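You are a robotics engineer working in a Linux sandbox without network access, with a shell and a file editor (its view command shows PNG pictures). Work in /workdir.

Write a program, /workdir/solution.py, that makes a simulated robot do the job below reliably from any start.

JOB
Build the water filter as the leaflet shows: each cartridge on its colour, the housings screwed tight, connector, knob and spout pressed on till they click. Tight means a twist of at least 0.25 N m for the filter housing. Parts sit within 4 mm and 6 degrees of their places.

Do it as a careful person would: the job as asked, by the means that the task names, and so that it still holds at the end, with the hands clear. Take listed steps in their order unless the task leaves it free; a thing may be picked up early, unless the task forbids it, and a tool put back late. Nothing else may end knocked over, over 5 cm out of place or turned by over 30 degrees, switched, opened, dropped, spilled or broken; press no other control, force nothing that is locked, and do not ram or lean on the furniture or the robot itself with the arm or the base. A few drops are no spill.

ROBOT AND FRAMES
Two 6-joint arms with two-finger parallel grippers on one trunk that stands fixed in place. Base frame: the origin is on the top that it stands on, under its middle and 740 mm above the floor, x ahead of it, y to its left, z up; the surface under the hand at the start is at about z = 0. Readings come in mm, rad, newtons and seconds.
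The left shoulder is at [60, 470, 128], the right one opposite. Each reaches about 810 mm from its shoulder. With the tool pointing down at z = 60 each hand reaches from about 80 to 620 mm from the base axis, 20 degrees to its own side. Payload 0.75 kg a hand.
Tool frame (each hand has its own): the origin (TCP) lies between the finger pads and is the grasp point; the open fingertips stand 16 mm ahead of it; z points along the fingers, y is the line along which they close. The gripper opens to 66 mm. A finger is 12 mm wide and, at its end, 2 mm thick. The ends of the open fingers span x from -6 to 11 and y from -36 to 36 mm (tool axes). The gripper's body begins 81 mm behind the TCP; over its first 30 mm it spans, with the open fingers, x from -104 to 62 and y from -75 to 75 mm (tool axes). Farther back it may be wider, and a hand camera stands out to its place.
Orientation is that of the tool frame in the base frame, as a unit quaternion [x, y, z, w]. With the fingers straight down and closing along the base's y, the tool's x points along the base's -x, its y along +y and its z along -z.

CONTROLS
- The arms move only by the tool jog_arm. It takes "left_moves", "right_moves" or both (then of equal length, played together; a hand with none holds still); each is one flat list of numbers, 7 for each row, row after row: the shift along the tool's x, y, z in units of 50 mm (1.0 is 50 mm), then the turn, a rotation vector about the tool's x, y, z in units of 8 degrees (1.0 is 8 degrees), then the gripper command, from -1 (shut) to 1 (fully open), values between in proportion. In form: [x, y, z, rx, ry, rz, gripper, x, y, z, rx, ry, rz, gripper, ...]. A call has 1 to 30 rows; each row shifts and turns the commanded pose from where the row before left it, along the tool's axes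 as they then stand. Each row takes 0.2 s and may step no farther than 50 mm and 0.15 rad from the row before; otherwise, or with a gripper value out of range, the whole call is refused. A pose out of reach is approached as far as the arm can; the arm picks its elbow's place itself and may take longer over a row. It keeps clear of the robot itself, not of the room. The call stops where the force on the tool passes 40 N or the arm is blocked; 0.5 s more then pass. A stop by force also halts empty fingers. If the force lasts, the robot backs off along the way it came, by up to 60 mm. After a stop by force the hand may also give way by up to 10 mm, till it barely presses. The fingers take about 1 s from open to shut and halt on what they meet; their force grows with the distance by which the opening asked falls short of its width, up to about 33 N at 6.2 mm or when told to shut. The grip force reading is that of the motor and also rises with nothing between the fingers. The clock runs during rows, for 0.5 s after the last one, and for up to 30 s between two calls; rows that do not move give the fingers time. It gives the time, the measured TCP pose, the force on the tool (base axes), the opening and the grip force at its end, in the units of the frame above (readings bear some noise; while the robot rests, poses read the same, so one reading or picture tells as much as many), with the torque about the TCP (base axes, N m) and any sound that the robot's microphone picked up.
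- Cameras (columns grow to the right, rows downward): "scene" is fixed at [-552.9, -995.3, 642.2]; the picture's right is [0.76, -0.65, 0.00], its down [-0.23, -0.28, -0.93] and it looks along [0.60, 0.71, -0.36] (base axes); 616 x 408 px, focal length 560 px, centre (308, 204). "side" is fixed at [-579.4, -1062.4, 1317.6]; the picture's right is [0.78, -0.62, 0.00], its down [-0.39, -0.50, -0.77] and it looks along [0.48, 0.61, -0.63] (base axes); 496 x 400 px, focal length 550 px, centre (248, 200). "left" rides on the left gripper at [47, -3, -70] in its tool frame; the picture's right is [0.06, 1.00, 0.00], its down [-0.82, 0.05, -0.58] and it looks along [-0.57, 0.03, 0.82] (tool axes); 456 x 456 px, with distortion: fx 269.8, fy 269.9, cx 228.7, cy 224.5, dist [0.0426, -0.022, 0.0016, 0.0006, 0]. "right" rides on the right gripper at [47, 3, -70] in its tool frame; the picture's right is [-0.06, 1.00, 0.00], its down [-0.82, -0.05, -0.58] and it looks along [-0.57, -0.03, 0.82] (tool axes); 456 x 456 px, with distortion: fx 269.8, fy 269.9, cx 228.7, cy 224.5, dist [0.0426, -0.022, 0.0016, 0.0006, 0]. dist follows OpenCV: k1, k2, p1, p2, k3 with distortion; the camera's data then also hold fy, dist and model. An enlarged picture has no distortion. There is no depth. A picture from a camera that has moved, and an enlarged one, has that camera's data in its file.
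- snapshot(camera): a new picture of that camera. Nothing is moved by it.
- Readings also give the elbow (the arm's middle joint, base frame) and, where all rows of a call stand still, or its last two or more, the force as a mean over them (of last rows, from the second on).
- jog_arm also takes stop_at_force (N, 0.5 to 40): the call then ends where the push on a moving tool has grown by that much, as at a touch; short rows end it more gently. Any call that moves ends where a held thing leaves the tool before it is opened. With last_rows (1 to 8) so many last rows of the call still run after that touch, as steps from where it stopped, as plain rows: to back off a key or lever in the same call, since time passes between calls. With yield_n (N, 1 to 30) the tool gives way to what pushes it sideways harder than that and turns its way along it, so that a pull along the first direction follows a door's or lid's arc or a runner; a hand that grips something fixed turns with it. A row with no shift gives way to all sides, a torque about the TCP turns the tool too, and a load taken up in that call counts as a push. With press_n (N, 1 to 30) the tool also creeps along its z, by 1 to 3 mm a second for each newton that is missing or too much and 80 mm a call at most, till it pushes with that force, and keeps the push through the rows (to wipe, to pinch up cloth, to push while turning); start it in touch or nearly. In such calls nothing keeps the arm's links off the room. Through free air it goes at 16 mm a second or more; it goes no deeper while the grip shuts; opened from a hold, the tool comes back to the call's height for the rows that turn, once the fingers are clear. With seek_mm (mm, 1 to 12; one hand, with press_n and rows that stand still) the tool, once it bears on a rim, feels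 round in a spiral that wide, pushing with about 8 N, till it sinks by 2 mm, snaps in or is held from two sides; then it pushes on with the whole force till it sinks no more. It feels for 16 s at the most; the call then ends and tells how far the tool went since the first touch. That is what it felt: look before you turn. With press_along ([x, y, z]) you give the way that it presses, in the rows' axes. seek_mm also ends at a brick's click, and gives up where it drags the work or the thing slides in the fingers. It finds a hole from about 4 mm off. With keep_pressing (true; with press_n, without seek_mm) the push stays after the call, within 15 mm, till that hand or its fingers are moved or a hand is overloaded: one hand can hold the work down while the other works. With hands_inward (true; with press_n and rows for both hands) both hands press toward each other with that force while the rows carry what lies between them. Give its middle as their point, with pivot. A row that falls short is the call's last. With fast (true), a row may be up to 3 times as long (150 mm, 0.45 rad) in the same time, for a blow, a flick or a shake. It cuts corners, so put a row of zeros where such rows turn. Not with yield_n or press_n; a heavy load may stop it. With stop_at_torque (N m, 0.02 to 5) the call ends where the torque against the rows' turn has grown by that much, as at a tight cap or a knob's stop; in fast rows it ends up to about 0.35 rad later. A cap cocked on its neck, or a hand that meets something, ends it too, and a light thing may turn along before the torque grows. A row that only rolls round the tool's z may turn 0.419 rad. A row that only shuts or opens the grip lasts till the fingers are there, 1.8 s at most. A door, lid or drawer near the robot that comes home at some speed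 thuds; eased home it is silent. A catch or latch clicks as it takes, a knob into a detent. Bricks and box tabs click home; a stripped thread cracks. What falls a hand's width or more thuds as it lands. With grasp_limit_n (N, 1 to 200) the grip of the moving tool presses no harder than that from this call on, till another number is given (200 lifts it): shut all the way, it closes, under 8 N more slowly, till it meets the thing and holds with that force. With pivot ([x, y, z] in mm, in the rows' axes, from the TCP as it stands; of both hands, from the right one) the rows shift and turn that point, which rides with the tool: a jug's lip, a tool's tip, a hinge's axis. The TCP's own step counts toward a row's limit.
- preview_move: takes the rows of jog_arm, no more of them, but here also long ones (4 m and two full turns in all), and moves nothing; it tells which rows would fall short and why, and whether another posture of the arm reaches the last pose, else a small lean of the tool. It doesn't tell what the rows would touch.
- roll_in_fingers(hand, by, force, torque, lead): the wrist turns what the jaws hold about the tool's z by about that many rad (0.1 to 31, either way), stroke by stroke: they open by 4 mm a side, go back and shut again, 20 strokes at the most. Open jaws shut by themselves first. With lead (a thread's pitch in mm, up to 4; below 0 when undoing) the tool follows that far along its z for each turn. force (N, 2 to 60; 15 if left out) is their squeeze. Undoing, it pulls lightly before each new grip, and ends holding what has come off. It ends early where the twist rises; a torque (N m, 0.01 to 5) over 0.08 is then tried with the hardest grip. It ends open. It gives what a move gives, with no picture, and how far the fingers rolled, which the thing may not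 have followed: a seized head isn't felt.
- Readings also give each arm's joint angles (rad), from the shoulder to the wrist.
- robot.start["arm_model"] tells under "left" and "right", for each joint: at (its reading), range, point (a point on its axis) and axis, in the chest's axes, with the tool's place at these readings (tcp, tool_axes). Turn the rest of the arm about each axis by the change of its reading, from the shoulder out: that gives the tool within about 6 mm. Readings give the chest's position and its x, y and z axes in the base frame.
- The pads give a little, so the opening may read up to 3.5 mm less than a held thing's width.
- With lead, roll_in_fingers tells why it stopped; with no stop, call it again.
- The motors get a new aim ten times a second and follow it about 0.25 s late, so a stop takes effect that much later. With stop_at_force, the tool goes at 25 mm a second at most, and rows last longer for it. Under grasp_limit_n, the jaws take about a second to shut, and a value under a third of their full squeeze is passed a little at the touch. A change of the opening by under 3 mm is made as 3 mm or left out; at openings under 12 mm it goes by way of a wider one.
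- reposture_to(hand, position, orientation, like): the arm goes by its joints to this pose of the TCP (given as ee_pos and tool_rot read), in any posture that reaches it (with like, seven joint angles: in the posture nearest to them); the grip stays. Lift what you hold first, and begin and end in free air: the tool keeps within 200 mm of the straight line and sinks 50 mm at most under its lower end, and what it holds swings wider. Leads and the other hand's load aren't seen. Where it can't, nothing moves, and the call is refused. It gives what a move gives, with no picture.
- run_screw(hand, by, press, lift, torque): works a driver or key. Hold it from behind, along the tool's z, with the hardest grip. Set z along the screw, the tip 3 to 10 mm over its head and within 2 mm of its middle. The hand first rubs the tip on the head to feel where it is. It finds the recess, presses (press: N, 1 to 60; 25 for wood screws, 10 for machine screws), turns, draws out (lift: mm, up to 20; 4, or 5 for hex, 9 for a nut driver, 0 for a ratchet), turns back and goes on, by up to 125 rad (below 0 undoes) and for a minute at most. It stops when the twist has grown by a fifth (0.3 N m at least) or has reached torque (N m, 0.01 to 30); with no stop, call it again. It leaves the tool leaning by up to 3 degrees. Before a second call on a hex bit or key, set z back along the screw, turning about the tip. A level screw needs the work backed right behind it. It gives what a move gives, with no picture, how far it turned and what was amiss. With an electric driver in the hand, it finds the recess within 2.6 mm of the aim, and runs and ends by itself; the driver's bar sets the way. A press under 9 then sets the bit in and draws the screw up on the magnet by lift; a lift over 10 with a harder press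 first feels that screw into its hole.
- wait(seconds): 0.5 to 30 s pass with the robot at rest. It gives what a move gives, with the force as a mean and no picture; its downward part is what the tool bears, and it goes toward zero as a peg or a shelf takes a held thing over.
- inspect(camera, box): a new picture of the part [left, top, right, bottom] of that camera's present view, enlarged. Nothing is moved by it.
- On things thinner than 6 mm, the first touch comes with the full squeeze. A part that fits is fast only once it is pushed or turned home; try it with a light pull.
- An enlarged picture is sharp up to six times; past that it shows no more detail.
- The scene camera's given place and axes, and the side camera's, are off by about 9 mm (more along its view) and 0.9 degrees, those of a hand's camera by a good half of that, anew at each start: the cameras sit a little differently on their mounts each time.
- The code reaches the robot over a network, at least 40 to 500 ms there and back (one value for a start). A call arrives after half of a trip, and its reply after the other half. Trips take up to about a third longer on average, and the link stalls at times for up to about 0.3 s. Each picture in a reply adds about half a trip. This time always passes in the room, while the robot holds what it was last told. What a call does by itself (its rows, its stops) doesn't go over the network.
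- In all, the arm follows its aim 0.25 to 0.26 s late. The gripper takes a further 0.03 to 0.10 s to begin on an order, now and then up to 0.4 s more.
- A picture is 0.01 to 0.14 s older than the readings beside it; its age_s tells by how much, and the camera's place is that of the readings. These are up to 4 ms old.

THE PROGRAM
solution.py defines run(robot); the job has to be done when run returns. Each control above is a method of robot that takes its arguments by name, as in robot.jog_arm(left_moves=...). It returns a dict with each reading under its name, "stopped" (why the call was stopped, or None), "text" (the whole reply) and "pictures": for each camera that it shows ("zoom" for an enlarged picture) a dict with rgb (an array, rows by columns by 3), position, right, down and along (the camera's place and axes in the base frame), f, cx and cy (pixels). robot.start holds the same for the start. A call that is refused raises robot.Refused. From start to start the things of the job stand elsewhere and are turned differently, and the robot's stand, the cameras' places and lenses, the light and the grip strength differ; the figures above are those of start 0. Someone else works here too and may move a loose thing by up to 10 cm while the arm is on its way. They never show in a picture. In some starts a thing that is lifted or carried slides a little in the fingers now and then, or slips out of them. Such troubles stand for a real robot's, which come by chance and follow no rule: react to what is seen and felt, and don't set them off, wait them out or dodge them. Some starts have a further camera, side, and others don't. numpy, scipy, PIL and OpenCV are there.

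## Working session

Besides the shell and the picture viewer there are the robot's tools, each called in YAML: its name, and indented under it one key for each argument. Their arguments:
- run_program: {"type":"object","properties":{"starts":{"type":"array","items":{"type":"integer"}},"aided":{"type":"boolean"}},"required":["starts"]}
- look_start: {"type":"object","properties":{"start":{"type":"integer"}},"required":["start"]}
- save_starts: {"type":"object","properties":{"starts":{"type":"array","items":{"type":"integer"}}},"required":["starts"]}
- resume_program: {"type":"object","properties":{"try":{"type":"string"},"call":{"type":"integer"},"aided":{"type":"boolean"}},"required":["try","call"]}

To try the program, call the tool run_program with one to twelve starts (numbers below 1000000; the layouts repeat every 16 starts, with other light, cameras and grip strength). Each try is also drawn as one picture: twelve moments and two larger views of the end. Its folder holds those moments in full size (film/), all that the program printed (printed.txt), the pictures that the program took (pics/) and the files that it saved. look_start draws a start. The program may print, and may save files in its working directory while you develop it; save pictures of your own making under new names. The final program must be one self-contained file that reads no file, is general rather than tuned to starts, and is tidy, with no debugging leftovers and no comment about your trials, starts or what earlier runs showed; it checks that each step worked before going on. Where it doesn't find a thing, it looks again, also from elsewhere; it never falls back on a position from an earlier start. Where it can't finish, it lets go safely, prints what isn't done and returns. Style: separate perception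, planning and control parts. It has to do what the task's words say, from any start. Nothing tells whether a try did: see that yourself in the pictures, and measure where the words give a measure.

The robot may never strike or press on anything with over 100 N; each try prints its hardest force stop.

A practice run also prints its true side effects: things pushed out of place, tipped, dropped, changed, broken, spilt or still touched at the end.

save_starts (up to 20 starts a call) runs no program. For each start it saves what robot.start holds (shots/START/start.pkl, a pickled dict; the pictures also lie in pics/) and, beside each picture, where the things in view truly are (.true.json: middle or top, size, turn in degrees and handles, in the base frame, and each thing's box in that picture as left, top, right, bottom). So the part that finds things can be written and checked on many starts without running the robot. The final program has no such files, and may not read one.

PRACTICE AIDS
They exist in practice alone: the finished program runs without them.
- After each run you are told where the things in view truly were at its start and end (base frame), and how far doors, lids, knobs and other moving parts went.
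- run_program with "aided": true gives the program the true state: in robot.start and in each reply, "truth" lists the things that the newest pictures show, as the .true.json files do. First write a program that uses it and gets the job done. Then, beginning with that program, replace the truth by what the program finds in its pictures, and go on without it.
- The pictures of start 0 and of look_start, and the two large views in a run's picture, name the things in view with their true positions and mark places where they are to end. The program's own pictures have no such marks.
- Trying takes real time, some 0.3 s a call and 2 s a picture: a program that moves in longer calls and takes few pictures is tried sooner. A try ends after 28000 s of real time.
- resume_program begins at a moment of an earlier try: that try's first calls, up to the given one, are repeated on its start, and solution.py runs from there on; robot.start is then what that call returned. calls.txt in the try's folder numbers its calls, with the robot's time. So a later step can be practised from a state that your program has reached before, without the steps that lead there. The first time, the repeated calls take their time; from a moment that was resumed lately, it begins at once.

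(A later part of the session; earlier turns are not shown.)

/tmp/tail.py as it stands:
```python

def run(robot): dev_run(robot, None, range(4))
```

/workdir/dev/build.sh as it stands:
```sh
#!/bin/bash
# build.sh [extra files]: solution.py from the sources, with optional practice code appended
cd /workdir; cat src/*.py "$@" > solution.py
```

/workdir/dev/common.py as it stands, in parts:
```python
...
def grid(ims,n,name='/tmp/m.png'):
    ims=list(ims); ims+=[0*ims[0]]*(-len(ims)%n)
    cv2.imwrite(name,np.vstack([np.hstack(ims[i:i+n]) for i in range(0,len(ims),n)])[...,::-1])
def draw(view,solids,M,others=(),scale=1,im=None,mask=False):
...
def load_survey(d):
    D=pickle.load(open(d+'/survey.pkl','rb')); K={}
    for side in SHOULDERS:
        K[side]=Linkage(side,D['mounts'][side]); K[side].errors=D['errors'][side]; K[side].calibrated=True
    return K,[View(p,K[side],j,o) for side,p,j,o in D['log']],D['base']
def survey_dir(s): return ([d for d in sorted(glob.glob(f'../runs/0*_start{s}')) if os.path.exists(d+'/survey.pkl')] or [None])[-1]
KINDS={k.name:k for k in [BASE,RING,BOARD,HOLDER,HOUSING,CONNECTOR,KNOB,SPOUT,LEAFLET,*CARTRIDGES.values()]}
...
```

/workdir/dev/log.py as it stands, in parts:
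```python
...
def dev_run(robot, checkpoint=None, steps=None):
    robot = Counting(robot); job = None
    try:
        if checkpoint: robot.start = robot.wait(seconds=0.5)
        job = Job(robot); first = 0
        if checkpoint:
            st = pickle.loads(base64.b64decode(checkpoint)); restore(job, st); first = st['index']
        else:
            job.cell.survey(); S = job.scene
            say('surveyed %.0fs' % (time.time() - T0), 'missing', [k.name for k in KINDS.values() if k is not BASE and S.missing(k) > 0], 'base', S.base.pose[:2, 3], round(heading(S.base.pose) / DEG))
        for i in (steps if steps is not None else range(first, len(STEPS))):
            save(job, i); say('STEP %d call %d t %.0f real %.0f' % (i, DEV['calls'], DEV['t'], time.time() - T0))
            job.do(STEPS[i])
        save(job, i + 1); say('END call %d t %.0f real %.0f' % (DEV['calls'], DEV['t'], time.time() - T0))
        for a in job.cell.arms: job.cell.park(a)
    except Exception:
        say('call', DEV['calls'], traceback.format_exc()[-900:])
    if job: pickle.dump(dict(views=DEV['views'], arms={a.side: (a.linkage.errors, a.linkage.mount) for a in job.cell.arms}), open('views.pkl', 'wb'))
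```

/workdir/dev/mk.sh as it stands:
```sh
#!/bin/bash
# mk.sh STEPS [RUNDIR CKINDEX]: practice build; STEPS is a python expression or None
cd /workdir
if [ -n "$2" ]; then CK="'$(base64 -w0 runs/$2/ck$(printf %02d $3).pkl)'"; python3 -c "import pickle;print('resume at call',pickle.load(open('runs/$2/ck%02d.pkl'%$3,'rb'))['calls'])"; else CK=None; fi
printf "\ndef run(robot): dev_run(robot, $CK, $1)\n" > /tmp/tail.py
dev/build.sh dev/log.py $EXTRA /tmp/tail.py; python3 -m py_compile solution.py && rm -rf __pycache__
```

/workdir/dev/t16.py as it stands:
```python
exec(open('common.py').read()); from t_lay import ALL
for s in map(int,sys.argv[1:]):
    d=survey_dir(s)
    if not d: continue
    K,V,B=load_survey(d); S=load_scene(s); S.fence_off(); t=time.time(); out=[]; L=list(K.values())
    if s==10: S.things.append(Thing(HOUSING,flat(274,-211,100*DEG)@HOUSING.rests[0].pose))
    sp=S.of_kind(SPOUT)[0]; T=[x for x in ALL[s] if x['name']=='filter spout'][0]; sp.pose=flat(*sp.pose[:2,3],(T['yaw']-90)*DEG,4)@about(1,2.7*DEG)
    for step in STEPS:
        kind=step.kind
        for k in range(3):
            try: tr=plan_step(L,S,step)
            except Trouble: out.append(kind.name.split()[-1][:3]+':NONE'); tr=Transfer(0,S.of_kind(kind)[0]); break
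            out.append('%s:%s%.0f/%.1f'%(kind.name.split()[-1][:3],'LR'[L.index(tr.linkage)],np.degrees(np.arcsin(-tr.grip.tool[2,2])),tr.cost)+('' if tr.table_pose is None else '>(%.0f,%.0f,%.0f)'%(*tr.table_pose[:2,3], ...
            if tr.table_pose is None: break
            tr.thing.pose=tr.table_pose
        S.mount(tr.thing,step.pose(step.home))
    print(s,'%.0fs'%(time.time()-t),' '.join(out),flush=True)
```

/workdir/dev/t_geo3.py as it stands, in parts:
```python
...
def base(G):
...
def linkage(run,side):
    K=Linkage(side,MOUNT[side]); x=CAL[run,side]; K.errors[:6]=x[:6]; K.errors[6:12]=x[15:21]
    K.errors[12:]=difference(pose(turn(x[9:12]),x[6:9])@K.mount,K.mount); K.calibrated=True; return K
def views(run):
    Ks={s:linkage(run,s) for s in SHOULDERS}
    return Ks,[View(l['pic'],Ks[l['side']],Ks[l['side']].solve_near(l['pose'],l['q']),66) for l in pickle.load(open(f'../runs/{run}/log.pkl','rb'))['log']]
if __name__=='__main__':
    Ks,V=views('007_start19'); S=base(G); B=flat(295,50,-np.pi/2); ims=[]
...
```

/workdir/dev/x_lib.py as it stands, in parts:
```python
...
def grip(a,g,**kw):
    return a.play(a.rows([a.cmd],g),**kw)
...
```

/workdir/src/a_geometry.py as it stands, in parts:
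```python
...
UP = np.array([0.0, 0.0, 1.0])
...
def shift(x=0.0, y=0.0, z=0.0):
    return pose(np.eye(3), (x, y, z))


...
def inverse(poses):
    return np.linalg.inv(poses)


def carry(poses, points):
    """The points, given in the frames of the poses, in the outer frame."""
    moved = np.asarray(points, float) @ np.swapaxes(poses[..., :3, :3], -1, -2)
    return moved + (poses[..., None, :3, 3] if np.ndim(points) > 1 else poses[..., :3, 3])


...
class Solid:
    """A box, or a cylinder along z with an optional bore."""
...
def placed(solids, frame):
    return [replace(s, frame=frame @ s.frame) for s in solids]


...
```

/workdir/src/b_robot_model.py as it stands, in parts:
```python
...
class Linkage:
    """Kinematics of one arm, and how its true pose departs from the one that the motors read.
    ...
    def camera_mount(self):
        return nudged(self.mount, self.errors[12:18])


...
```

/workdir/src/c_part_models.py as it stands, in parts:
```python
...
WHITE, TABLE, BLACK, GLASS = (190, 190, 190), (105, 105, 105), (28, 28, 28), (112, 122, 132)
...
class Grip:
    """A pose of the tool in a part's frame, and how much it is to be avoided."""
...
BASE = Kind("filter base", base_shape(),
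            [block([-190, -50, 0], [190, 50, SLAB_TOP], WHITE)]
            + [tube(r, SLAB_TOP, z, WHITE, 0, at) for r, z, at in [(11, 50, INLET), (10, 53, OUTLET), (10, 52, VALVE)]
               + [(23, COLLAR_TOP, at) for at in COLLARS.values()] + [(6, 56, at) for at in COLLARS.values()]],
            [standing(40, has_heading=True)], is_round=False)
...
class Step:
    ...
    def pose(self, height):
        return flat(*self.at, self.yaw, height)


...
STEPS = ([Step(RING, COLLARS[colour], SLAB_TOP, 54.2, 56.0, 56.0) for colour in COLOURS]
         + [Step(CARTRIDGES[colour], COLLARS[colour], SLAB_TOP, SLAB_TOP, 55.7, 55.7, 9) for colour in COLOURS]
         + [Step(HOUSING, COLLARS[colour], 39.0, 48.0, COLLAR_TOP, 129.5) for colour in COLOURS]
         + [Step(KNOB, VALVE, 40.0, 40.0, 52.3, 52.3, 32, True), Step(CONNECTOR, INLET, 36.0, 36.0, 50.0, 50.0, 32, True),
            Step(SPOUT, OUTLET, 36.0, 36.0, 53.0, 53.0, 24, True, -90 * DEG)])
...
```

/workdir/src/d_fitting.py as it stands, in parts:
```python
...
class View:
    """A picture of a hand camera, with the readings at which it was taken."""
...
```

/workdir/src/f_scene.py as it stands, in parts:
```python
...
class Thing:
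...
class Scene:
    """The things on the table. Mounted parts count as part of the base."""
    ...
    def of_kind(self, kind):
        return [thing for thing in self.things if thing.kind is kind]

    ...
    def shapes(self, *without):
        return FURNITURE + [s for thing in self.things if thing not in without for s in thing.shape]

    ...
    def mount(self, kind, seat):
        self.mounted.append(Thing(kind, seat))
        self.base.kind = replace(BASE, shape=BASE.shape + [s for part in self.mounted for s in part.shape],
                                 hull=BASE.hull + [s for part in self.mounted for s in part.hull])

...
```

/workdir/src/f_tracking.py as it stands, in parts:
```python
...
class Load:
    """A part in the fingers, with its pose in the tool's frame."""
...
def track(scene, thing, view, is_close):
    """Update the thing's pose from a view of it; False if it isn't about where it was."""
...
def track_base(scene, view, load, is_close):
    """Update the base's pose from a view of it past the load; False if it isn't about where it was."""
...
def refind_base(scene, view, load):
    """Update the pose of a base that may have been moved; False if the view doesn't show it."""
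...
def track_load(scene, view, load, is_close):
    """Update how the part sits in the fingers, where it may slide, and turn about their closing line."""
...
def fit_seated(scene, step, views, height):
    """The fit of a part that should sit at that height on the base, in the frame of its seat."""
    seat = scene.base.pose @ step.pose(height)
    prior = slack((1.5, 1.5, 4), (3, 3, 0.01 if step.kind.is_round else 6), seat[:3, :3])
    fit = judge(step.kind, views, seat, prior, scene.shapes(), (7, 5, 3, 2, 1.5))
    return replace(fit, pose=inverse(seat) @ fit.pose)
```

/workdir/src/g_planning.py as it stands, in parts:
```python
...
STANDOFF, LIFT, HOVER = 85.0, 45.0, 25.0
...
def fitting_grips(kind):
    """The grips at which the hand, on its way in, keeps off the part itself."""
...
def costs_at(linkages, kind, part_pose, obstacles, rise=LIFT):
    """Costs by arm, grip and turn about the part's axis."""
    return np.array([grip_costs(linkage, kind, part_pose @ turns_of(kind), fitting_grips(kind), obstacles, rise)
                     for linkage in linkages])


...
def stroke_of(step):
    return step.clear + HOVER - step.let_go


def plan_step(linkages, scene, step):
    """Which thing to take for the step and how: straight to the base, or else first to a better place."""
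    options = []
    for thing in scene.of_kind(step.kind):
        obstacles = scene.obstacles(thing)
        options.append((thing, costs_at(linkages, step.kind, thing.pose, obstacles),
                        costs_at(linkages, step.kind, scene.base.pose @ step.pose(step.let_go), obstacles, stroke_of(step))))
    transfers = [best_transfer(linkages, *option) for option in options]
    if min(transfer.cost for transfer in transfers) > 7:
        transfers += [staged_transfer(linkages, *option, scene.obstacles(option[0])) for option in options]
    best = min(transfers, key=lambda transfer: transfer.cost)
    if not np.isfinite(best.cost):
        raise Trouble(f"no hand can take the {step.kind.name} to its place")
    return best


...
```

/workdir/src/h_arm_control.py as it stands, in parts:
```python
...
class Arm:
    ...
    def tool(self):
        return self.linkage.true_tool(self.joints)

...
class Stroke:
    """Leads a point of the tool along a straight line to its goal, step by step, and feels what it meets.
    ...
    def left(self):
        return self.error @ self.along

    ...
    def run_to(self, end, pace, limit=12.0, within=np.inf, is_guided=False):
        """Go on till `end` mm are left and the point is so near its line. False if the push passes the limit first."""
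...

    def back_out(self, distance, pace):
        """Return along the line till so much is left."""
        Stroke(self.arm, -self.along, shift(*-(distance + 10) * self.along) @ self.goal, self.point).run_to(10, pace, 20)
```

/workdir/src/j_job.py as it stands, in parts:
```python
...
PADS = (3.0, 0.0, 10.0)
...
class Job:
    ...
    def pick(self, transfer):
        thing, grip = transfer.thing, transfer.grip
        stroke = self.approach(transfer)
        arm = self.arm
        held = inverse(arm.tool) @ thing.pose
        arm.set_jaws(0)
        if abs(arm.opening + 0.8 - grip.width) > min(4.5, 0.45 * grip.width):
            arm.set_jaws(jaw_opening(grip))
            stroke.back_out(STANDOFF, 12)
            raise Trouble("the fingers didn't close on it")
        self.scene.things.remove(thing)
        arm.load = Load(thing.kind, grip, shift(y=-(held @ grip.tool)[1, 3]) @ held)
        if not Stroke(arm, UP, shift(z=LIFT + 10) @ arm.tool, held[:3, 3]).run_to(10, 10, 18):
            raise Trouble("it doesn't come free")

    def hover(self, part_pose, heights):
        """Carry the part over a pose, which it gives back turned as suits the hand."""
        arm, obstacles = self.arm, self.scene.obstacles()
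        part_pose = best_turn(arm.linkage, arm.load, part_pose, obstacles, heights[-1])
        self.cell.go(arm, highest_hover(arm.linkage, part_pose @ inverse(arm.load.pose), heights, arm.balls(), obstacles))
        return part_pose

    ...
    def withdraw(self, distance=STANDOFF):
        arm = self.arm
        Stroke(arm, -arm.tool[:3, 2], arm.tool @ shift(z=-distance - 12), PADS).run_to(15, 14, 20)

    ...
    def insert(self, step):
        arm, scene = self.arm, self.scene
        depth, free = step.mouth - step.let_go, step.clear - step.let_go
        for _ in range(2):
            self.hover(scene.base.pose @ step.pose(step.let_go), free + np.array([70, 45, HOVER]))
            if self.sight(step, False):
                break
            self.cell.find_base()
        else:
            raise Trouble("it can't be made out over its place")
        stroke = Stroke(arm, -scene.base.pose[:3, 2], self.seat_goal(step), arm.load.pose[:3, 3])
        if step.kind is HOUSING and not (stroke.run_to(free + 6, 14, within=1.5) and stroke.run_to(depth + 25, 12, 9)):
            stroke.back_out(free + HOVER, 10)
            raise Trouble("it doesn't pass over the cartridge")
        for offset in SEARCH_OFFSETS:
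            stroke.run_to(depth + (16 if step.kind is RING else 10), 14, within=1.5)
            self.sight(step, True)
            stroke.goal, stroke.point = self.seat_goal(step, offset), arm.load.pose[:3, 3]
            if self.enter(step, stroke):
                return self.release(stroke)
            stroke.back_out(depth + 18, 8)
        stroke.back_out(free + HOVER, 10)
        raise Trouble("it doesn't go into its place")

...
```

```bash
cd /workdir; sed -n '2,75p' runs/032_start3/trace.txt | cut -c1-190; dev/mk.sh None 032_start3 4; tail -n 4 runs/032_start3/calls.txt
```

```text
STEP 0 call 69 t 164 real 180
 plan sealing ring at [364. 345.] L slope 90 cost 6.5 
  > pick 69
  > approach 69
   track #31 True 0.74/0.59/101 0.00/0.00/0 0.72/0.59/99 d[0.7 0.6 0.5] r[-0.  0. -0.] at [364.3 345.4  17.3] TRUE [364. 345.  17.] y-93 t0 z[14.0, 19.0]
      73 adv16.0 left68.4 off0.4 tw0.5 push-10(4) lag-0.1 lat1 w23.1
      74 adv16.0 left52.3 off0.8 tw0.5 push-1(2) lag-0.1 lat2 w23.1
      75 adv7.9 left44.1 off1.2 tw0.4 push0(3) lag-0.4 lat1 w23.1
      76 adv3.4 left40.4 off0.1 tw0.4 push0(3) lag-0.8 lat1 w23.1
      77 adv1.5 left38.7 off0.6 tw0.4 push1(4) lag-1.0 lat1 w23.1
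      78 adv1.5 left37.6 off0.4 tw0.3 push-0(2) lag-0.6 lat1 w23.1
   track #32 True 0.81/0.65/210 d[ 0.3  0.2 -0.6] r[-0.1 -0.1  0. ] at [364.7 345.6  16.7] TRUE [364. 345.  17.] y-93 t0 z[14.0, 19.0]
      80 adv7.0 left31.4 off0.4 tw0.3 push-0(3) lag-0.5 lat1 w23.1
      81 adv7.0 left24.7 off0.9 tw0.5 push-1(2) lag-0.2 lat1 w23.1
      82 adv7.0 left17.7 off0.5 tw0.4 push0(3) lag-0.2 lat1 w23.1
      83 adv7.0 left11.1 off0.3 tw0.4 push0(3) lag0.2 lat2 w23.1
      84 adv6.1 left4.1 off0.5 tw0.1 push0(3) lag-0.6 lat2 w23.1
      85 adv2.3 left1.9 off0.6 tw0.4 push0(3) lag-0.6 lat1 w23.1
      86 adv1.5 left0.1 off1.4 tw0.4 push-1(2) lag-0.8 lat2 w23.1
      87 adv0.0 left-0.7 off1.4 tw0.6 push-1(2) lag-1.7 lat0 w23.1
      88 adv0.0 left-0.7 off0.5 tw0.3 push-1(2) lag-1.6 lat0 w23.1
      90 adv10.0 left52.9 off4.6 tw1.1 push-9(5) lag9.9 lat2 w5.1
      91 adv10.0 left43.7 off2.5 tw0.9 push-9(5) lag10.7 lat0 w5.1
      92 adv10.0 left34.3 off0.8 tw0.3 push0(5) lag11.2 lat0 w5.1
      93 adv10.0 left25.0 off1.1 tw0.5 push-0(4) lag11.9 lat1 w5.1
      94 adv8.2 left15.9 off0.2 tw0.2 push-0(4) lag11.1 lat1 w5.1
      95 adv3.2 left13.4 off0.3 tw0.3 push-0(4) lag11.8 lat1 w5.1
      96 adv1.9 left11.5 off0.8 tw0.2 push1(5) lag11.7 lat0 w5.1
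      97 adv1.5 left9.3 off0.2 tw0.2 push0(5) lag11.0 lat1 w5.1
  > insert 97
  > hover 97
   track_base #33 True 0.77/0.81/98 0.74/0.81/200 d[ 0.6  0.7 -0.3] r[-0.  -0.   0.1] at [296.5  49.   28.7] TRUE [295.  50.  29.] y-90 t0 z[0.0, 58.0]
   track_load #33 True 1.00/0.86/90 1.00/0.86/90 d[0.8 0.1 0.3] r[ 0.1  0.2 -0.3] at [291.8  72.9 118.9] TRUE [290.  74. 120.] y-60 t1 z[117.0, 123.0]
      100 adv14.0 left58.1 off2.1 tw2.9 push-11(3) lag-3.5 lat1 w5.1
      101 adv14.0 left44.3 off1.8 tw0.8 push-11(3) lag-3.3 lat2 w5.1
      102 adv14.0 left30.3 off1.4 tw0.3 push0(3) lag-3.2 lat2 w5.1
      103 adv6.9 left23.5 off0.4 tw0.2 push1(3) lag-3.2 lat2 w5.1
      104 adv3.1 left20.3 off0.8 tw0.3 push0(3) lag-3.2 lat2 w5.1
      105 adv1.5 left18.3 off0.9 tw0.3 push1(3) lag-3.8 lat1 w5.1
   track_base #34 True 0.74/0.83/109 d[-0.   0.1 -0.2] r[-0.1  0.   0. ] at [296.5  49.1  28.5] TRUE [295.  50.  29.] y-90 t0 z[0.0, 58.0]
   track_load #34 True 0.99/0.86/104 d[-0.  0. -0.] r[-0.1  0.1  0. ] at [296.6  69.6  70.6] TRUE [295.  71.  72.] y-60 t8 z[65.0, 79.0]
  > enter 106
      107 adv2.5 left16.4 off1.1 tw0.1 push0(3) lag-3.4 lat2 w5.1
      108 adv2.5 left13.0 off0.8 tw0.1 push-0(3) lag-4.3 lat1 w5.1
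      109 adv2.5 left11.2 off0.6 tw0.2 push-0(3) lag-3.6 lat2 w5.1
      110 adv2.3 left9.2 off0.7 tw0.2 push-0(2) lag-3.3 lat2 w5.1
      111 adv1.5 left6.5 off1.1 tw0.0 push-0(3) lag-4.5 lat2 w5.1
      112 adv0.0 left6.0 off1.2 tw0.0 push-2(1) lag-5.0 lat2 w5.1
      113 adv0.0 left4.1 off1.3 tw0.3 push-3(-0) lag-6.9 lat5 w5.1
      114 adv0.0 left3.4 off1.4 tw0.4 push-3(-0) lag-7.6 lat7 w5.1
      115 adv0.0 left3.3 off0.6 tw0.5 push-3(-0) lag-7.7 lat8 w5.1
      116 adv1.8 left3.0 off0.6 tw0.4 push-1(1) lag-6.2 lat3 w5.1
      117 adv1.6 left2.3 off1.3 tw0.4 push-1(2) lag-5.2 lat3 w5.1
      118 adv1.5 left2.0 off2.3 tw0.3 push1(3) lag-4.0 lat1 w5.1
      119 adv1.5 left1.0 off2.0 tw0.3 push7(10) lag-3.5 lat6 w5.1
  enter True left 1.0 push 7 call 119
  > release 119
      122 adv14.0 left91.0 off1.2 tw1.0 push-11(3) lag16.3 lat2 w23.1
      123 adv14.0 left81.4 off1.8 tw0.9 push-10(4) lag20.7 lat0 w23.1
      124 adv14.0 left67.5 off0.7 tw0.1 push-0(4) lag20.8 lat1 w23.1
      125 adv14.0 left52.8 off1.6 tw0.2 push0(4) lag20.1 lat1 w23.1
      126 adv14.0 left40.2 off1.6 tw0.3 push-0(4) lag21.5 lat1 w23.1
      127 adv13.9 left25.1 off1.3 tw0.5 push0(4) lag20.2 lat1 w23.1
      128 adv5.6 left19.2 off0.6 tw0.1 push0(4) lag19.9 lat1 w23.1
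      129 adv2.3 left17.0 off0.2 tw0.1 push0(4) lag20.0 lat1 w23.1
      130 adv1.5 left14.5 off0.8 tw0.2 push0(4) lag19.0 lat1 w23.1
   track_base #35 True 0.81/0.84/93 d[ 0.  -0.1  0.2] r[ 0.  -0.1 -0.1] at [296.5  49.   28.7] TRUE [295.  50.  29.] y-90 t0 z[0.0, 58.0]
  seated #35 0.90/0.85/163 [-0.1  0.  -0.7] [-1.4  2.  -0. ] TRUE [295.  70.  37.] y-60 t0 z[34.0, 39.0]
STEP 1 call 131 t 234 real 246
 plan sealing ring at [273. 349.] L slope 90 cost 6.5 
  > pick 131
  > approach 131
   track #36 True 0.67/0.49/98 0.00/0.00/0 0.69/0.49/99 d[0.8 0.3 2. ] r[-0.1  0.  -0. ] at [274.  348.9  16.9] TRUE [274. 350.  17.] y-93 t0 z[14.0, 19.0]
      134 adv16.0 left68.0 off0.9 tw0.3 push-11(3) lag1.0 lat0 w23.1
resume at call 341
339 444.1 s jog_arm
340 445.0 s jog_arm
341 445.2 s inspect
342 450.7 s jog_arm
```

resume_program:
  try: "032_start3"
  call: 341
  aided: true

```text
start 3: the program ran to its end; ended at 664 s after 184 calls; force stops 0; side effects: filter housing is still touched; picture: runs/033_start3/film.png
truly, at the start (base frame, mm): filter base middle [295.0, 50.0, 29.0], turned -90.0 degrees; sealing ring middle [184.0, 354.0, 17.0], turned -93.0 degrees; sediment cartridge middle [458.0, 473.0, 48.0], turned 139.0 degrees; sealing ring middle [274.0, 350.0, 17.0], turned -93.0 degrees; carbon cartridge middle [131.0, 250.0, 48.0], turned 101.0 degrees; sealing ring middle [364.0, 345.0, 17.0], turned -93.0 degrees; mineral cartridge middle [446.0, 275.0, 48.0], turned 49.0 degrees; filter housing middle [233.0, -371.0, 28.0], turned -117.0 degrees; filter housing middle [446.0, -166.0, 28.0], turned 78.0 degrees; filter housing middle [430.0, 106.0, 28.0], turned 121.0 degrees; hose connector middle [209.0, -84.0, 10.0], turned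 137.0 degrees; flow knob middle [457.0, -64.0, 11.0], turned -126.0 degrees; filter spout middle [504.0, -369.0, 85.0], turned -41.0 degrees; ribbed board middle [274.0, 350.0, 7.0], turned -93.0 degrees; filter leaflet middle [609.0, 50.0, 133.0], turned -90.0 degrees; spout holder middle [483.0, -333.0, 13.0], turned -101.0 degrees
truly, at the end (base frame, mm): filter base middle [295.0, 50.0, 29.0], turned -90.0 degrees; sealing ring middle [294.0, -15.0, 37.0], turned -105.0 degrees; sediment cartridge middle [295.0, 156.0, 82.0], turned 35.0 degrees; sealing ring middle [295.0, 155.0, 37.0], turned -33.0 degrees; carbon cartridge middle [296.0, 70.0, 82.0], turned 175.0 degrees; sealing ring middle [295.0, 70.0, 37.0], turned -60.0 degrees; mineral cartridge middle [296.0, -16.0, 82.0], turned -26.0 degrees; filter housing middle [233.0, -371.0, 28.0], turned -117.0 degrees; filter housing middle [446.0, -166.0, 28.0], turned 78.0 degrees; filter housing middle [122.0, -8.0, 234.0], turned -160.0 degrees; hose connector middle [209.0, -84.0, 10.0], turned 137.0 degrees; flow knob middle [457.0, -64.0, 11.0], turned -126.0 degrees; filter spout middle [504.0, -369.0, 85.0], turned -41.0 degrees; blue cross handle middle [265.0, -605.0, 14.0], turned -30.0 degrees; red cross handle middle [265.0, -505.0, 14.0], turned -70.0 degrees; valve shroud middle [370.0, -595.0, 14.0], turned -90.0 degrees
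STEP 4 call 344 t 447 real 279
 plan sediment cartridge at [457. 473.] L slope 90 cost 0.3 
  enter True left -1.3 push 11 call 397
  seated #4 0.74/0.77/104 [ 0.1  0.3 -0.8] [ 0.6 -0.1 -0. ] TRUE [295. 156.  82.] y35 t0 z[34.0, 129.0]
STEP 5 call 409 t 514 real 328
 plan mineral cartridge at [446. 274.] L slope 75 cost 0.5 
  enter True left -1.0 push 10 call 468
  seated #9 0.81/0.77/123 [ 1.   0.7 -0.9] [-0.  -0.3  0. ] TRUE [296. -16.  82.] y-26 t0 z[34.0, 129.0]
STEP 6 call 481 t 586 real 376
 plan filter housing at [431. 105.] L slope 20 cost 1.7 
   track_base #12 False 0.00/0.00/0 0.00/0.00/0 d[0. 0. 0.] r[0. 0. 0.] at [296.6  48.5  28.1] TRUE [295.  50.  29.] y-90 t0 z[0.0, 58.0]
   refind_base #13 False 0.00/0.00/0 0.00/0.00/0 0.00/0.00/0 d[0. 0. 0.] r[0. 0. 0.] at [296.6  48.5  28.1] TRUE [295.  50.  29.] y-90 t0 z[0.0, 58.0]
   track_base #16 False 0.00/0.00/0 0.00/0.00/0 d[0. 0. 0.] r[0. 0. 0.] at [297.5  47.5  28.1] TRUE [295.  50.  29.] y-90 t0 z[0.0, 58.0]
filter housing: it can't be made out over its place
call 525 if action(step):
       ~~~~~~^^^^^^
  File "solution.py", line 1890, in fit
    self.insert(step)
    ~~~~~~~~~~~^^^^^^
  File "solution.py", line 2158, in w
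    r = fn(self, *a, **k)
  File "solution.py", line 1994, in insert
    raise Trouble("it can't be made out over its place")
<run_path>.Trouble: it can't be made out over its place

During handling of the above exception, another exception occurred:

Traceback (most recent call last):
  File "solution.py", line 2199, in dev_run
    job.do(STEPS[i])
    ~~~~~~^^^^^^^^^^
  File "solution.py", line 2076, in do
    self.persist(self.fit, step)
    ~~~~~~~~~~~~^^^^^^^^^^^^^^^^
  File "solution.py", line 1875, in persist
    self.recover()
    ~~~~~~~~~~~~^^
  File "solution.py", line 2158, in w
    r = fn(self, *a, **k)
  File "solution.py", line 2068, in recover
    raise Trouble("no recovery yet")
<run_path>.Trouble: no recovery yet
```

```bash
cd /workdir; cat > dev/replay.py <<'EOF'
exec(open('/workdir/dev/common.py').read())
def load_run(name):
    d=glob.glob(f'/workdir/runs/{name}*')[0]; D=pickle.load(open(d+'/views.pkl','rb')); K={}
    for side,(e,m) in D['arms'].items():
        K[side]=Linkage(side,m); K[side].errors=e; K[side].calibrated=True
    return D['views'],K
def mkview(r,K):
    p=dict(r['pic']); p['rgb']=cv2.imdecode(p['rgb'],1); return View(p,K[r['side']],r['joints'],r['opening'])
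def mkscene(st):
    S=Scene()
    for n,p in st['things']:
        if n==BASE.name: S.base.pose=p.copy(); S.things.append(S.base)
        else: S.things.append(Thing(KINDS[n],p.copy()))
    for n,p in st['mounted']: S.mount(KINDS[n],p)
    S.fences=[Solid(f,h,BLACK) for f,h in st['fences']]
    return S
def mkload(l): return l and Load(KINDS[l[0]],Grip(l[1],l[2],0),l[3].copy())
def replay(r,K,verbose=True):
    v=mkview(r,K); im=v.rgb.copy(); im[~v.clear]=im[~v.clear]//2+np.uint8([0,0,50]); out=[]
    for name,st,a,b in r.get('uses',[]):
        S=mkscene(st)
        if name=='track': t=S.things[a]; ok=track(S,t,v,b); draw(v,t.kind.shape,t.pose,S.shapes(t),im=im)
        elif name=='seated':
            step=STEPS[a]; f=fit_seated(S,step,[v],b); ok=f.score; draw(v,step.kind.shape,S.base.pose@step.pose(b)@f.pose,S.shapes(),im=im)
        else:
            l=mkload(a); held=placed(l.kind.shape,v.tool@l.pose) if l else []
            if name=='track_load': ok=track_load(S,v,l,b); draw(v,l.kind.shape,v.tool@l.pose,S.shapes(),im=im)
            else:
                ok=track_base(S,v,l,b) if name=='track_base' else refind_base(S,v,l); draw(v,S.base.kind.shape,S.base.pose,S.shapes(S.base)+held,im=im)
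        out.append((name,ok))
    if verbose: print(out)
    return im
if __name__=='__main__' and sys.argv[0].endswith('replay.py'):
    R,K=load_run(sys.argv[1]); ims=[]
    for n in map(int,sys.argv[2:]):
        im=cv2.resize(replay(R[n],K),(456,456)); cv2.putText(im,'#%d'%n,(4,18),0,.6,(255,255,0),2); ims.append(im)
    grid(ims,min(3,len(ims)) if len(ims)!=4 else 2)
EOF
cd dev; python3 replay.py 033 10 11 12 13 14 16; grep -v '^      ' ../runs/033_start3/trace.txt | tail -n 42 | head -20 | cut -c1-220
```

```text
[('track', True)]
[('track', True)]
[('track_base', False)]
[('refind_base', False)]
[('refind_base', True)]
[('track_base', False)]
 plan filter housing at [431. 105.] L slope 20 cost 1.7 
  > pick 481
  > approach 481
   track #10 True 0.59/0.82/106 0.59/0.82/106 0.31/0.65/126 0.12/0.49/70 0.08/0.26/152 d[ 0.3 -0.   0.9] r[ 0.1  0.1 -0. ] at [431.5 104.6  29.3] TRUE [430. 106.  28.] y121 t90 z[0.0, 56.0]
   track #11 True 0.45/0.62/114 d[ 0.4 -0.1 -1.6] r[-0.1 -0.   0.1] at [431.8 104.5  27.7] TRUE [430. 106.  28.] y121 t90 z[0.0, 56.0]
  > insert 508
  > hover 508
   track_base #12 False 0.00/0.00/0 0.00/0.00/0 d[0. 0. 0.] r[0. 0. 0.] at [296.6  48.5  28.1] TRUE [295.  50.  29.] y-90 t0 z[0.0, 58.0]
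   refind_base #13 False 0.00/0.00/0 0.00/0.00/0 0.00/0.00/0 d[0. 0. 0.] r[0. 0. 0.] at [296.6  48.5  28.1] TRUE [295.  50.  29.] y-90 t0 z[0.0, 58.0]
   refind_base #14 True 0.68/0.65/37 0.68/0.65/37 0.30/0.29/41 d[ 0.8 -0.9 -0. ] r[ 0.2  0.1 -0.3] at [297.5  47.5  28.1] TRUE [295.  50.  29.] y-90 t0 z[0.0, 58.0]
  > hover 516
   track_base #16 False 0.00/0.00/0 0.00/0.00/0 d[0. 0. 0.] r[0. 0. 0.] at [297.5  47.5  28.1] TRUE [295.  50.  29.] y-90 t0 z[0.0, 58.0]
   refind_base #17 True 0.90/0.57/37 d[-1.3  1.3  0.7] r[-0.6 -0.   0.2] at [296.2  49.2  28.7] TRUE [295.  50.  29.] y-90 t0 z[0.0, 58.0]
  > recover 524
call 525 if action(step):
  File "solution.py", line 1890, in fit
    self.insert(step)
    ~~~~~~~~~~~^^^^^^
  File "solution.py", line 2158, in w
    r = fn(self, *a, **k)
```

View /tmp/m.png

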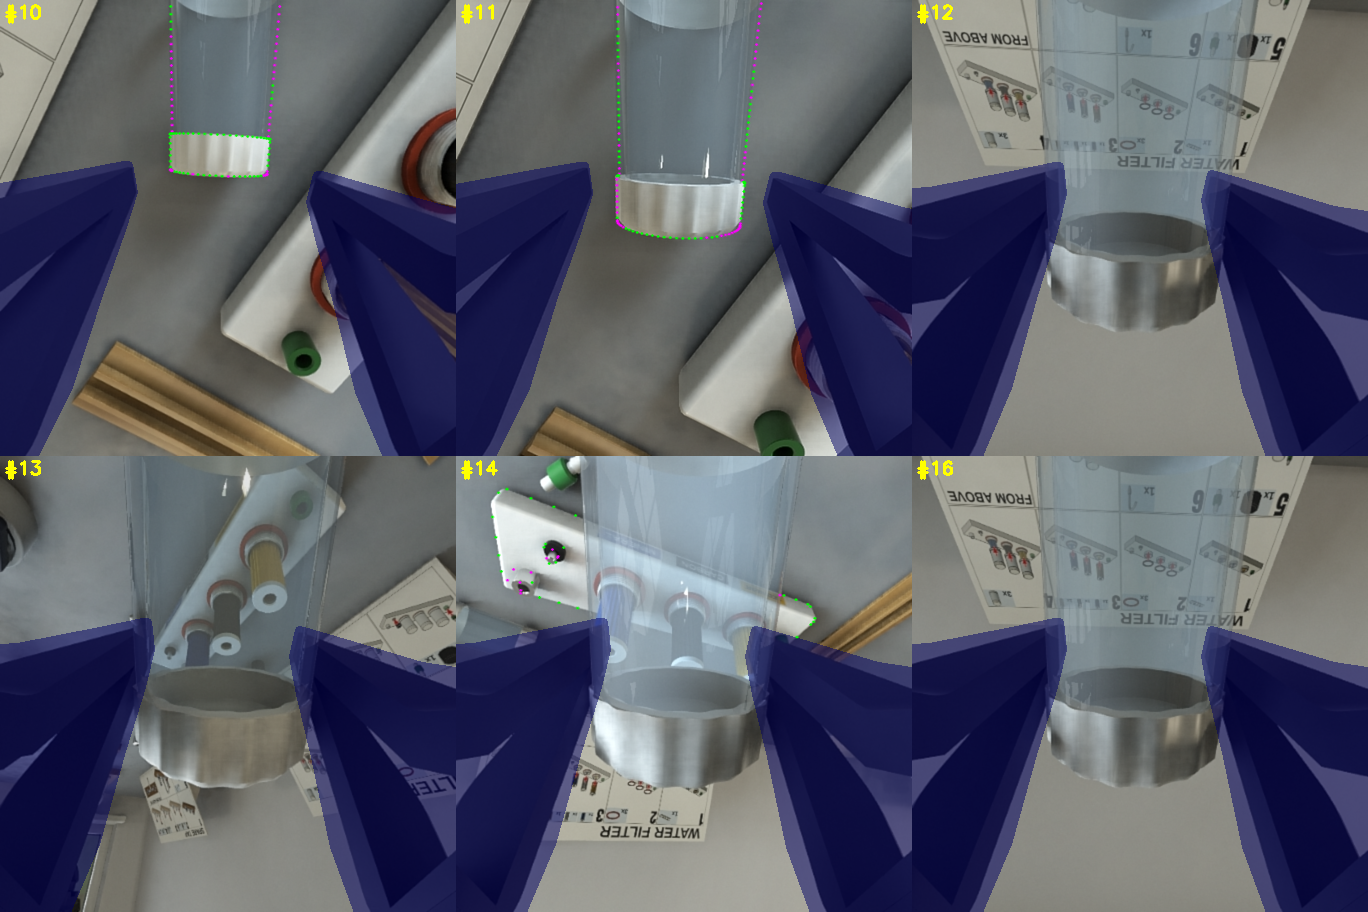

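```bash
cd /workdir && python3 - <<'EOF'
def sub(path, a, b, n=1):
    s=open(path).read(); assert a in s, (path,a); open(path,'w').write(s.replace(a,b) if n==0 else s.replace(a,b,n))
f='src/g_planning.py'
sub(f,'''def plan_step(linkages, scene, step):
    """Which thing to take for the step and how: straight to the base, or else first to a better place."""
    options = []
    for thing in scene.of_kind(step.kind):
        obstacles = scene.obstacles(thing)
        options.append((thing, costs_at(linkages, step.kind, thing.pose, obstacles),
                        costs_at(linkages, step.kind, scene.base.pose @ step.pose(step.let_go), obstacles, stroke_of(step))))
''','''def sees_seat(linkage, step, grip, height):
    """Whether the camera has the mouth of the seat in view, with the part held at that height over it."""
    x, y, depth = carry(inverse(step.pose(height) @ grip.tool @ linkage.camera_mount()), (*step.at, step.mouth))
    return max(abs(x), abs(y)) < 0.76 * depth


def plan_step(linkages, scene, step):
    """Which thing to take for the step and how: straight to the base, or else first to a better place."""
    blind = [not sees_seat(linkages[0], step, grip, step.clear + 15) for grip in fitting_grips(step.kind)]
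    options = []
    for thing in scene.of_kind(step.kind):
        obstacles = scene.obstacles(thing)
        places = costs_at(linkages, step.kind, scene.base.pose @ step.pose(step.let_go), obstacles, stroke_of(step))
        places[:, blind] = np.inf
        options.append((thing, costs_at(linkages, step.kind, thing.pose, obstacles), places))
''')
f='dev/t16.py'
sub(f,"S.mount(tr.thing,step.pose(step.home))","S.things.remove(tr.thing); S.mount(kind,step.pose(step.home))")
sub(f,"    for step in STEPS:\n        kind=step.kind\n","    for i,step in enumerate(STEPS):\n        kind=step.kind\n        if i not in eval(os.environ.get('ST','range(12)')): S.things.remove(S.of_kind(kind)[0]); S.mount(kind,step.pose(step.home)); continue\n")
sub(f,"'%s:%s%.0f/%.1f'%(kind.name.split()[-1][:3],'LR'[L.index(tr.linkage)],","'%s:%s%.0f/%.1f'%(kind.name.split()[-1][:3],'LR'[L.index(tr.linkage)]+'f'*int(tr.grip.tool[2,0]>.01),")
EOF
cd dev; python3 -c "
exec(open('common.py').read())
K,V,B=load_survey(survey_dir(3))
for i in (0,3,6,9,10,11):
    st=STEPS[i]; print(st.kind.name,' '.join('%s%.0f%s'%('f'*int(g.tool[2,0]>.01),np.degrees(np.arcsin(-g.tool[2,2])),''.join('+' if sees_seat(K['left'],st,g,st.clear+h) else '-' for h in (15,25,70))) for g in fitting_grips(st.kind)))
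"; export OMP_NUM_THREADS=1 OPENBLAS_NUM_THREADS=1; (ST='range(6,9)' python3 t16.py 0 1 2 3 4 5 6 7 > /tmp/o1 &  ST='range(6,9)' python3 t16.py 8 9 10 11 12 13 15 > /tmp/o2; wait); cat /tmp/o1 /tmp/o2
```

```text
sealing ring 90+++ 75+++ f75+++ 60+++ f60+++ f45+++ 90+++ 75+++ f75+++ 60+++ f60+++ f45+++ 90+++ 75+++ f75+++ 60+++ f60+++ f45+++ 90+++ 75+++ f75+++ 60+++ f60+++ f45+++
carbon cartridge 90+++ 75+++ f75+++ 60++- f60+++ 45--- f45+++ 30--- f30+++
filter housing 60--- f60+++ 50--- f50+++ 40--- f40+++ 30--- f30+++ 20--- f20+++ 10--- f10+++ -0--- f-0++- f-45--- 90+++ 75++- f75+++
flow knob 90+++ 75+++ f75+++ 60+++ f60+++ 45++- f45+++
hose connector 90+++ 75+++ f75+++ 60+++ f60+++ 50++- f50+++ 40++- f40+++ 30++- f30+++ 20++- f20+++ -0++- f-0+++ -0++- -0++-
filter spout 90+++ 75+++ f75+++ 60--- 45--- f45+++ 30--- f30+++ 15--- f15+++ 45--- f45+++ 30--- f30+++ 15--- f15+++ 45--- f45+++ 30--- f30+++ 15--- f15+++ 45--- f45+++ 30--- f30+++ 15--- f15+++ 45--- f45+++ 30--- f30+++ 15--- f15+++ 45--- f45+++ 30--- f30+++ 15--- f15+++ 45--- f45+++ 30--- f30+++ 15--- f15+++ 45--- f45+++ 30--- f30+++ 15--- f15+++
0 2s hou:Rf40/1.0 hou:Rf40/1.3 hou:Rf10/3.0
1 3s hou:Rf30/1.6 hou:Rf20/4.8 hou:Rf10/2.1
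2 3s hou:Rf40/1.0 hou:Lf30/1.3 hou:Rf40/1.0
3 10s hou:Lf20/1.7 hou:R10/5.5>(110,145,1) hou:L90/0.5 hou:Rf20/2.2
4 3s hou:Rf40/1.2 hou:Rf50/3.8 hou:Rf20/2.1
5 3s hou:Rf40/1.3 hou:Rf20/1.6 hou:Rf-0/6.7
6 3s hou:Rf40/1.2 hou:Lf-0/2.8 hou:Rf20/6.5
7 3s hou:Rf30/1.3 hou:Lf50/6.5 hou:Rf40/1.0
8 3s hou:Rf40/1.1 hou:Rf30/1.4 hou:Rf20/2.0
9 3s hou:Rf40/1.1 hou:Lf40/1.2 hou:Rf50/2.0
10 3s hou:Lf40/0.9 hou:Lf40/1.1 hou:Rf30/1.2
11 3s hou:Lf40/1.1 hou:Rf40/1.2 hou:Lf40/1.2
12 6s hou:L90/0.5 hou:Lf60/1.9 hou:Rf-45/6.6>(246,75,0) hou:Lf40/0.9
13 3s hou:Rf30/1.5 hou:Rf30/3.2 hou:Rf10/4.3
15 7s hou:Rf20/2.0 hou:Rf10/2.9 hou:Rf60/8.0
```

```bash
cd /workdir && cat > /tmp/sub.py <<'EOF'
def sub(path, a, b, n=1):
    path='/workdir/'+path; s=open(path).read(); assert a in s, (path,a); open(path,'w').write(s.replace(a,b) if n==0 else s.replace(a,b,n))
def between_(path, a, b, new):
    path='/workdir/'+path; s=open(path).read(); i=s.index(a); j=s.index(b,i) if b else len(s); open(path,'w').write(s[:i]+new+s[j:])
EOF
python3 - <<'EOF'
exec(open('/tmp/sub.py').read())
sub('src/g_planning.py','for transfer in transfers) > 7:','for transfer in transfers) > 4.5:')
between_('src/h_arm_control.py','    def back_out(',None,'''    def leave(self, pace):
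        """Go to a goal in free air, gently at first. False if something holds the tool back."""
        whole = self.left
        for _ in range(20):
            if self.left < 4 or self.push > 18:
                break
            self.step(min(self.left, pace + 0.8 * max(whole - self.left, 0)))
        return self.left < 4

    def back_out(self, distance):
        """Return along the line till so much is left."""
        return Stroke(self.arm, -self.along, shift(*-distance * self.along) @ self.goal, self.point).leave(7)
''')
f='src/j_job.py'
import re
s=open('/workdir/'+f).read(); s=re.sub(r'back_out\((.*), \d+\)',r'back_out(\1)',s); open('/workdir/'+f,'w').write(s)
sub(f,'Stroke(arm, UP, shift(z=LIFT + 10) @ arm.tool, held[:3, 3]).run_to(10, 10, 18)','Stroke(arm, UP, shift(z=LIFT) @ arm.tool, held[:3, 3]).leave(7)')
sub(f,'Stroke(arm, -arm.tool[:3, 2], arm.tool @ shift(z=-distance - 12), PADS).run_to(15, 14, 20)','Stroke(arm, -arm.tool[:3, 2], arm.tool @ shift(z=-distance), PADS).leave(8)')
sub(f,'''        for _ in range(2):
            self.hover(scene.base.pose @ step.pose(step.let_go), free + np.array([70, 45, HOVER]))
''','''        heights = [free + more for more in (70, 45) if sees_seat(arm.linkage, step, arm.load.grip, step.clear + more)]
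        for _ in range(2):
            self.hover(scene.base.pose @ step.pose(step.let_go), heights + [free + HOVER])
''')
sub('dev/log.py',"traceback.format_exc()[-900:]","traceback.format_exc()[-330:]")
EOF
dev/mk.sh None 033_start3 6
```

```text
resume at call 481
```

resume_program:
  try: "033_start3"
  call: 481
  aided: true

```text
start 3: the program ran to its end; ended at 959 s after 145 calls; force stops 0; side effects: none; picture: runs/034_start3/film.png
truly, at the start (base frame, mm): filter base middle [295.0, 50.0, 29.0], turned -90.0 degrees; sealing ring middle [184.0, 354.0, 17.0], turned -93.0 degrees; sediment cartridge middle [458.0, 473.0, 48.0], turned 139.0 degrees; sealing ring middle [274.0, 350.0, 17.0], turned -93.0 degrees; carbon cartridge middle [131.0, 250.0, 48.0], turned 101.0 degrees; sealing ring middle [364.0, 345.0, 17.0], turned -93.0 degrees; mineral cartridge middle [446.0, 275.0, 48.0], turned 49.0 degrees; filter housing middle [233.0, -371.0, 28.0], turned -117.0 degrees; filter housing middle [446.0, -166.0, 28.0], turned 78.0 degrees; filter housing middle [430.0, 106.0, 28.0], turned 121.0 degrees; hose connector middle [209.0, -84.0, 10.0], turned 137.0 degrees; flow knob middle [457.0, -64.0, 11.0], turned -126.0 degrees; filter spout middle [504.0, -369.0, 85.0], turned -41.0 degrees; ribbed board middle [274.0, 350.0, 7.0], turned -93.0 degrees; filter leaflet middle [609.0, 50.0, 133.0], turned -90.0 degrees; spout holder middle [483.0, -333.0, 13.0], turned -101.0 degrees
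truly, at the end (base frame, mm): filter base middle [295.0, 50.0, 29.0], turned -90.0 degrees; sealing ring middle [294.0, -15.0, 37.0], turned -105.0 degrees; sediment cartridge middle [295.0, 156.0, 82.0], turned 35.0 degrees; sealing ring middle [295.0, 156.0, 37.0], turned -33.0 degrees; carbon cartridge middle [296.0, 70.0, 82.0], turned 175.0 degrees; sealing ring middle [295.0, 71.0, 37.0], turned -60.0 degrees; mineral cartridge middle [295.0, -15.0, 82.0], turned -26.0 degrees; filter housing middle [233.0, -371.0, 28.0], turned -117.0 degrees; filter housing middle [95.0, 173.0, 51.0], turned -60.0 degrees; filter housing middle [295.0, 70.0, 95.0], turned 90.0 degrees; hose connector middle [209.0, -84.0, 10.0], turned 137.0 degrees; flow knob middle [457.0, -64.0, 11.0], turned -126.0 degrees; filter spout middle [504.0, -369.0, 85.0], turned -41.0 degrees; ribbed board middle [274.0, 350.0, 7.0], turned -93.0 degrees; blue cross handle middle [265.0, -605.0, 14.0], turned -30.0 degrees; red cross handle middle [265.0, -505.0, 14.0], turned -70.0 degrees
STEP 6 call 484 t 587 real 89
 plan filter housing at [431. 105.] L slope 20 cost 1.7 
  enter True left -1.4 push 9 call 542
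  seated #4 0.65/0.67/214 [ 0.1  0.4 -0.7] [-0.8 -0.  -0. ] TRUE [295.  70.  99.] y-176 t0 z[48.0, 150.0]
  rolled 5.131 5
  rolled 2.827 4
  STOPPED roll_in_fingers the arm has no room for the strokes call 569
  rolled 0.052 3
STEP 7 call 575 t 870 real 274
 plan filter housing at [ 449. -167.] R slope 10 cost 5.5 STAGE [110. 145.   0.]
   track_load #8 False 0.37/0.35/99 0.37/0.38/100 d[0. 0. 0.] r[0. 0. 0.] at [112.1 142.6  90.6] TRUE [108. 152.  93.] y-61 t21 z[36.0, 151.0]
 plan filter housing at [110. 145.] L slope 90 cost 0.5 
filter housing: it isn't where it was
call 626 
    self.persist(self.fit, step)
    ~~~~~~~~~~~~^^^^^^^^^^^^^^^^
  File "solution.py", line 1892, in persist
    self.recover()
    ~~~~~~~~~~~~^^
  File "solution.py", line 2176, in w
    r = fn(self, *a, **k)
  File "solution.py", line 2086, in recover
    raise Trouble("no recovery yet")
<run_path>.Trouble: no recovery yet
```

```bash
cd /workdir; sed -n '18,125p' runs/034_start3/trace.txt | grep -v 'push-\?[01](' | cut -c1-200; grep -n roll runs/034_start3/calls.txt; cd dev; python3 replay.py 034 2 3 4 5 7 8
```

```text
      502 adv0.0 left-1.3 off1.4 tw0.5 push-3(-0) lag-4.7 lat4 w66.0
      503 adv0.0 left-2.5 off0.3 tw0.5 push-3(0) lag-5.9 lat5 w66.0
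      505 adv7.0 left45.5 off1.7 tw0.6 push-13(1) lag16.6 lat1 w52.8
      506 adv7.0 left45.2 off3.8 tw1.4 push-11(3) lag23.3 lat6 w52.5
      507 adv7.0 left41.9 off2.6 tw1.1 push-9(5) lag27.0 lat1 w52.5
      508 adv9.5 left32.1 off2.1 tw0.5 push-8(6) lag26.7 lat1 w52.5
  > insert 510
  > hover 510
   track_base #2 True 0.71/0.70/150 0.71/0.70/160 d[ 0.  -0.1  1.3] r[0.2 0.1 0.3] at [296.7  48.3  29.4] TRUE [295.  50.  29.] y-90 t0 z[0.0, 58.0]
   track_load #2 True 0.56/0.69/179 0.54/0.68/179 d[-1.2  0.3 -1.8] r[ 0.  -0.3 -0. ] at [295.   67.6 234.1] TRUE [292.  69. 235.] y-176 t2 z[183.0, 288.0]
      513 adv14.0 left127.6 off1.9 tw0.5 push-13(1) lag-8.1 lat4 w52.5
      514 adv14.0 left117.0 off2.3 tw0.8 push-12(2) lag-4.7 lat2 w52.5
   track_base #3 True 0.63/0.50/71 d[ 0.9  0.4 -0.7] r[ 0.  -0.1  0.1] at [297.6  48.7  28.7] TRUE [295.  50.  29.] y-90 t0 z[0.0, 58.0]
   track_load #3 True 0.53/0.52/174 d[ 0.2 -0.1  0. ] r[-0.1  0.2 -0.1] at [297.3  69.  112.7] TRUE [294.  70. 114.] y-176 t1 z[63.0, 166.0]
  > enter 530
      538 adv1.5 left-1.4 off0.9 tw0.4 push3(4) lag-3.8 lat3 w52.5
      539 adv2.0 left-1.4 off1.0 tw0.5 push4(6) lag-1.9 lat5 w52.5
      540 adv2.0 left-1.4 off1.1 tw0.6 push5(7) lag0.2 lat6 w52.5
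      541 adv2.0 left-1.4 off1.1 tw0.6 push7(9) lag2.2 lat7 w52.5
      542 adv2.0 left-1.4 off1.2 tw0.6 push9(11) lag4.2 lat11 w52.5
  enter True left -1.4 push 9 call 542
  > release 542
      545 adv8.0 left79.8 off1.9 tw0.4 push-13(1) lag3.3 lat1 w66.0
   track_base #4 True 0.79/0.75/137 d[-0.1  0.5 -1.2] r[-0.2  0.1  0. ] at [297.5  49.3  27.5] TRUE [295.  50.  29.] y-90 t0 z[0.0, 58.0]
  seated #4 0.65/0.67/214 [ 0.1  0.4 -0.7] [-0.8 -0.  -0. ] TRUE [295.  70.  99.] y-176 t0 z[48.0, 150.0]
  > tighten 550
   track_base #5 True 0.62/0.69/125 0.66/0.67/124 d[-1.2  0.2  1.4] r[-0.1  0.1 -0.3] at [296.4  49.5  28.9] TRUE [295.  50.  29.] y-90 t0 z[0.0, 58.0]
      553 adv12.0 left61.4 off1.2 tw0.7 push-10(4) lag-10.2 lat8 w66.0
  rolled 5.131 5
  rolled 2.827 4
  STOPPED roll_in_fingers the arm has no room for the strokes call 569
  rolled 0.052 3
      571 adv8.0 left45.3 off2.4 tw1.1 push-11(3) lag8.3 lat9 w66.0
      572 adv8.0 left38.1 off0.2 tw0.7 push-12(2) lag9.1 lat7 w66.0
STEP 7 call 575 t 870 real 274
 plan filter housing at [ 449. -167.] R slope 10 cost 5.5 STAGE [110. 145.   0.]
  > pick 575
  > approach 575
   track #6 True 0.59/0.71/85 0.59/0.71/85 0.39/0.64/113 0.06/0.41/72 0.04/0.34/149 d[-1.2 -0.1 -0.6] r[ 0.  -0.  -0.2] at [ 447.7 -167.    27.6] TRUE [ 446. -166.   28.] y78 t90 z[0.0, 56.0]
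      580 adv16.0 left57.5 off2.0 tw1.7 push-11(3) lag-12.1 lat10 w66.0
   track #7 True 0.56/0.76/112 d[-0.  -1.   0.3] r[ 0.  -0.   0.1] at [ 447.6 -168.    27.9] TRUE [ 446. -166.   28.] y78 t90 z[0.0, 56.0]
      590 adv4.1 left7.5 off0.5 tw0.6 push-2(-0) lag-6.6 lat6 w66.0
      597 adv7.0 left44.0 off1.8 tw0.6 push-13(1) lag9.5 lat1 w53.4
      598 adv7.8 left41.2 off3.2 tw1.2 push-10(4) lag14.5 lat4 w53.4
      599 adv10.0 left33.7 off0.8 tw1.0 push-12(2) lag16.9 lat5 w53.4
  > set_down 601
567:567 740.9 s roll_in_fingers
568:568 812.5 s roll_in_fingers
569:569 864.1 s roll_in_fingers
[('track_base', True), ('track_load', True)]
[('track_base', True), ('track_load', True)]
[('track_base', True), ('seated', np.float64(0.6484421583312228))]
[('track_base', True)]
[('track', True)]
[('track_load', False)]
```

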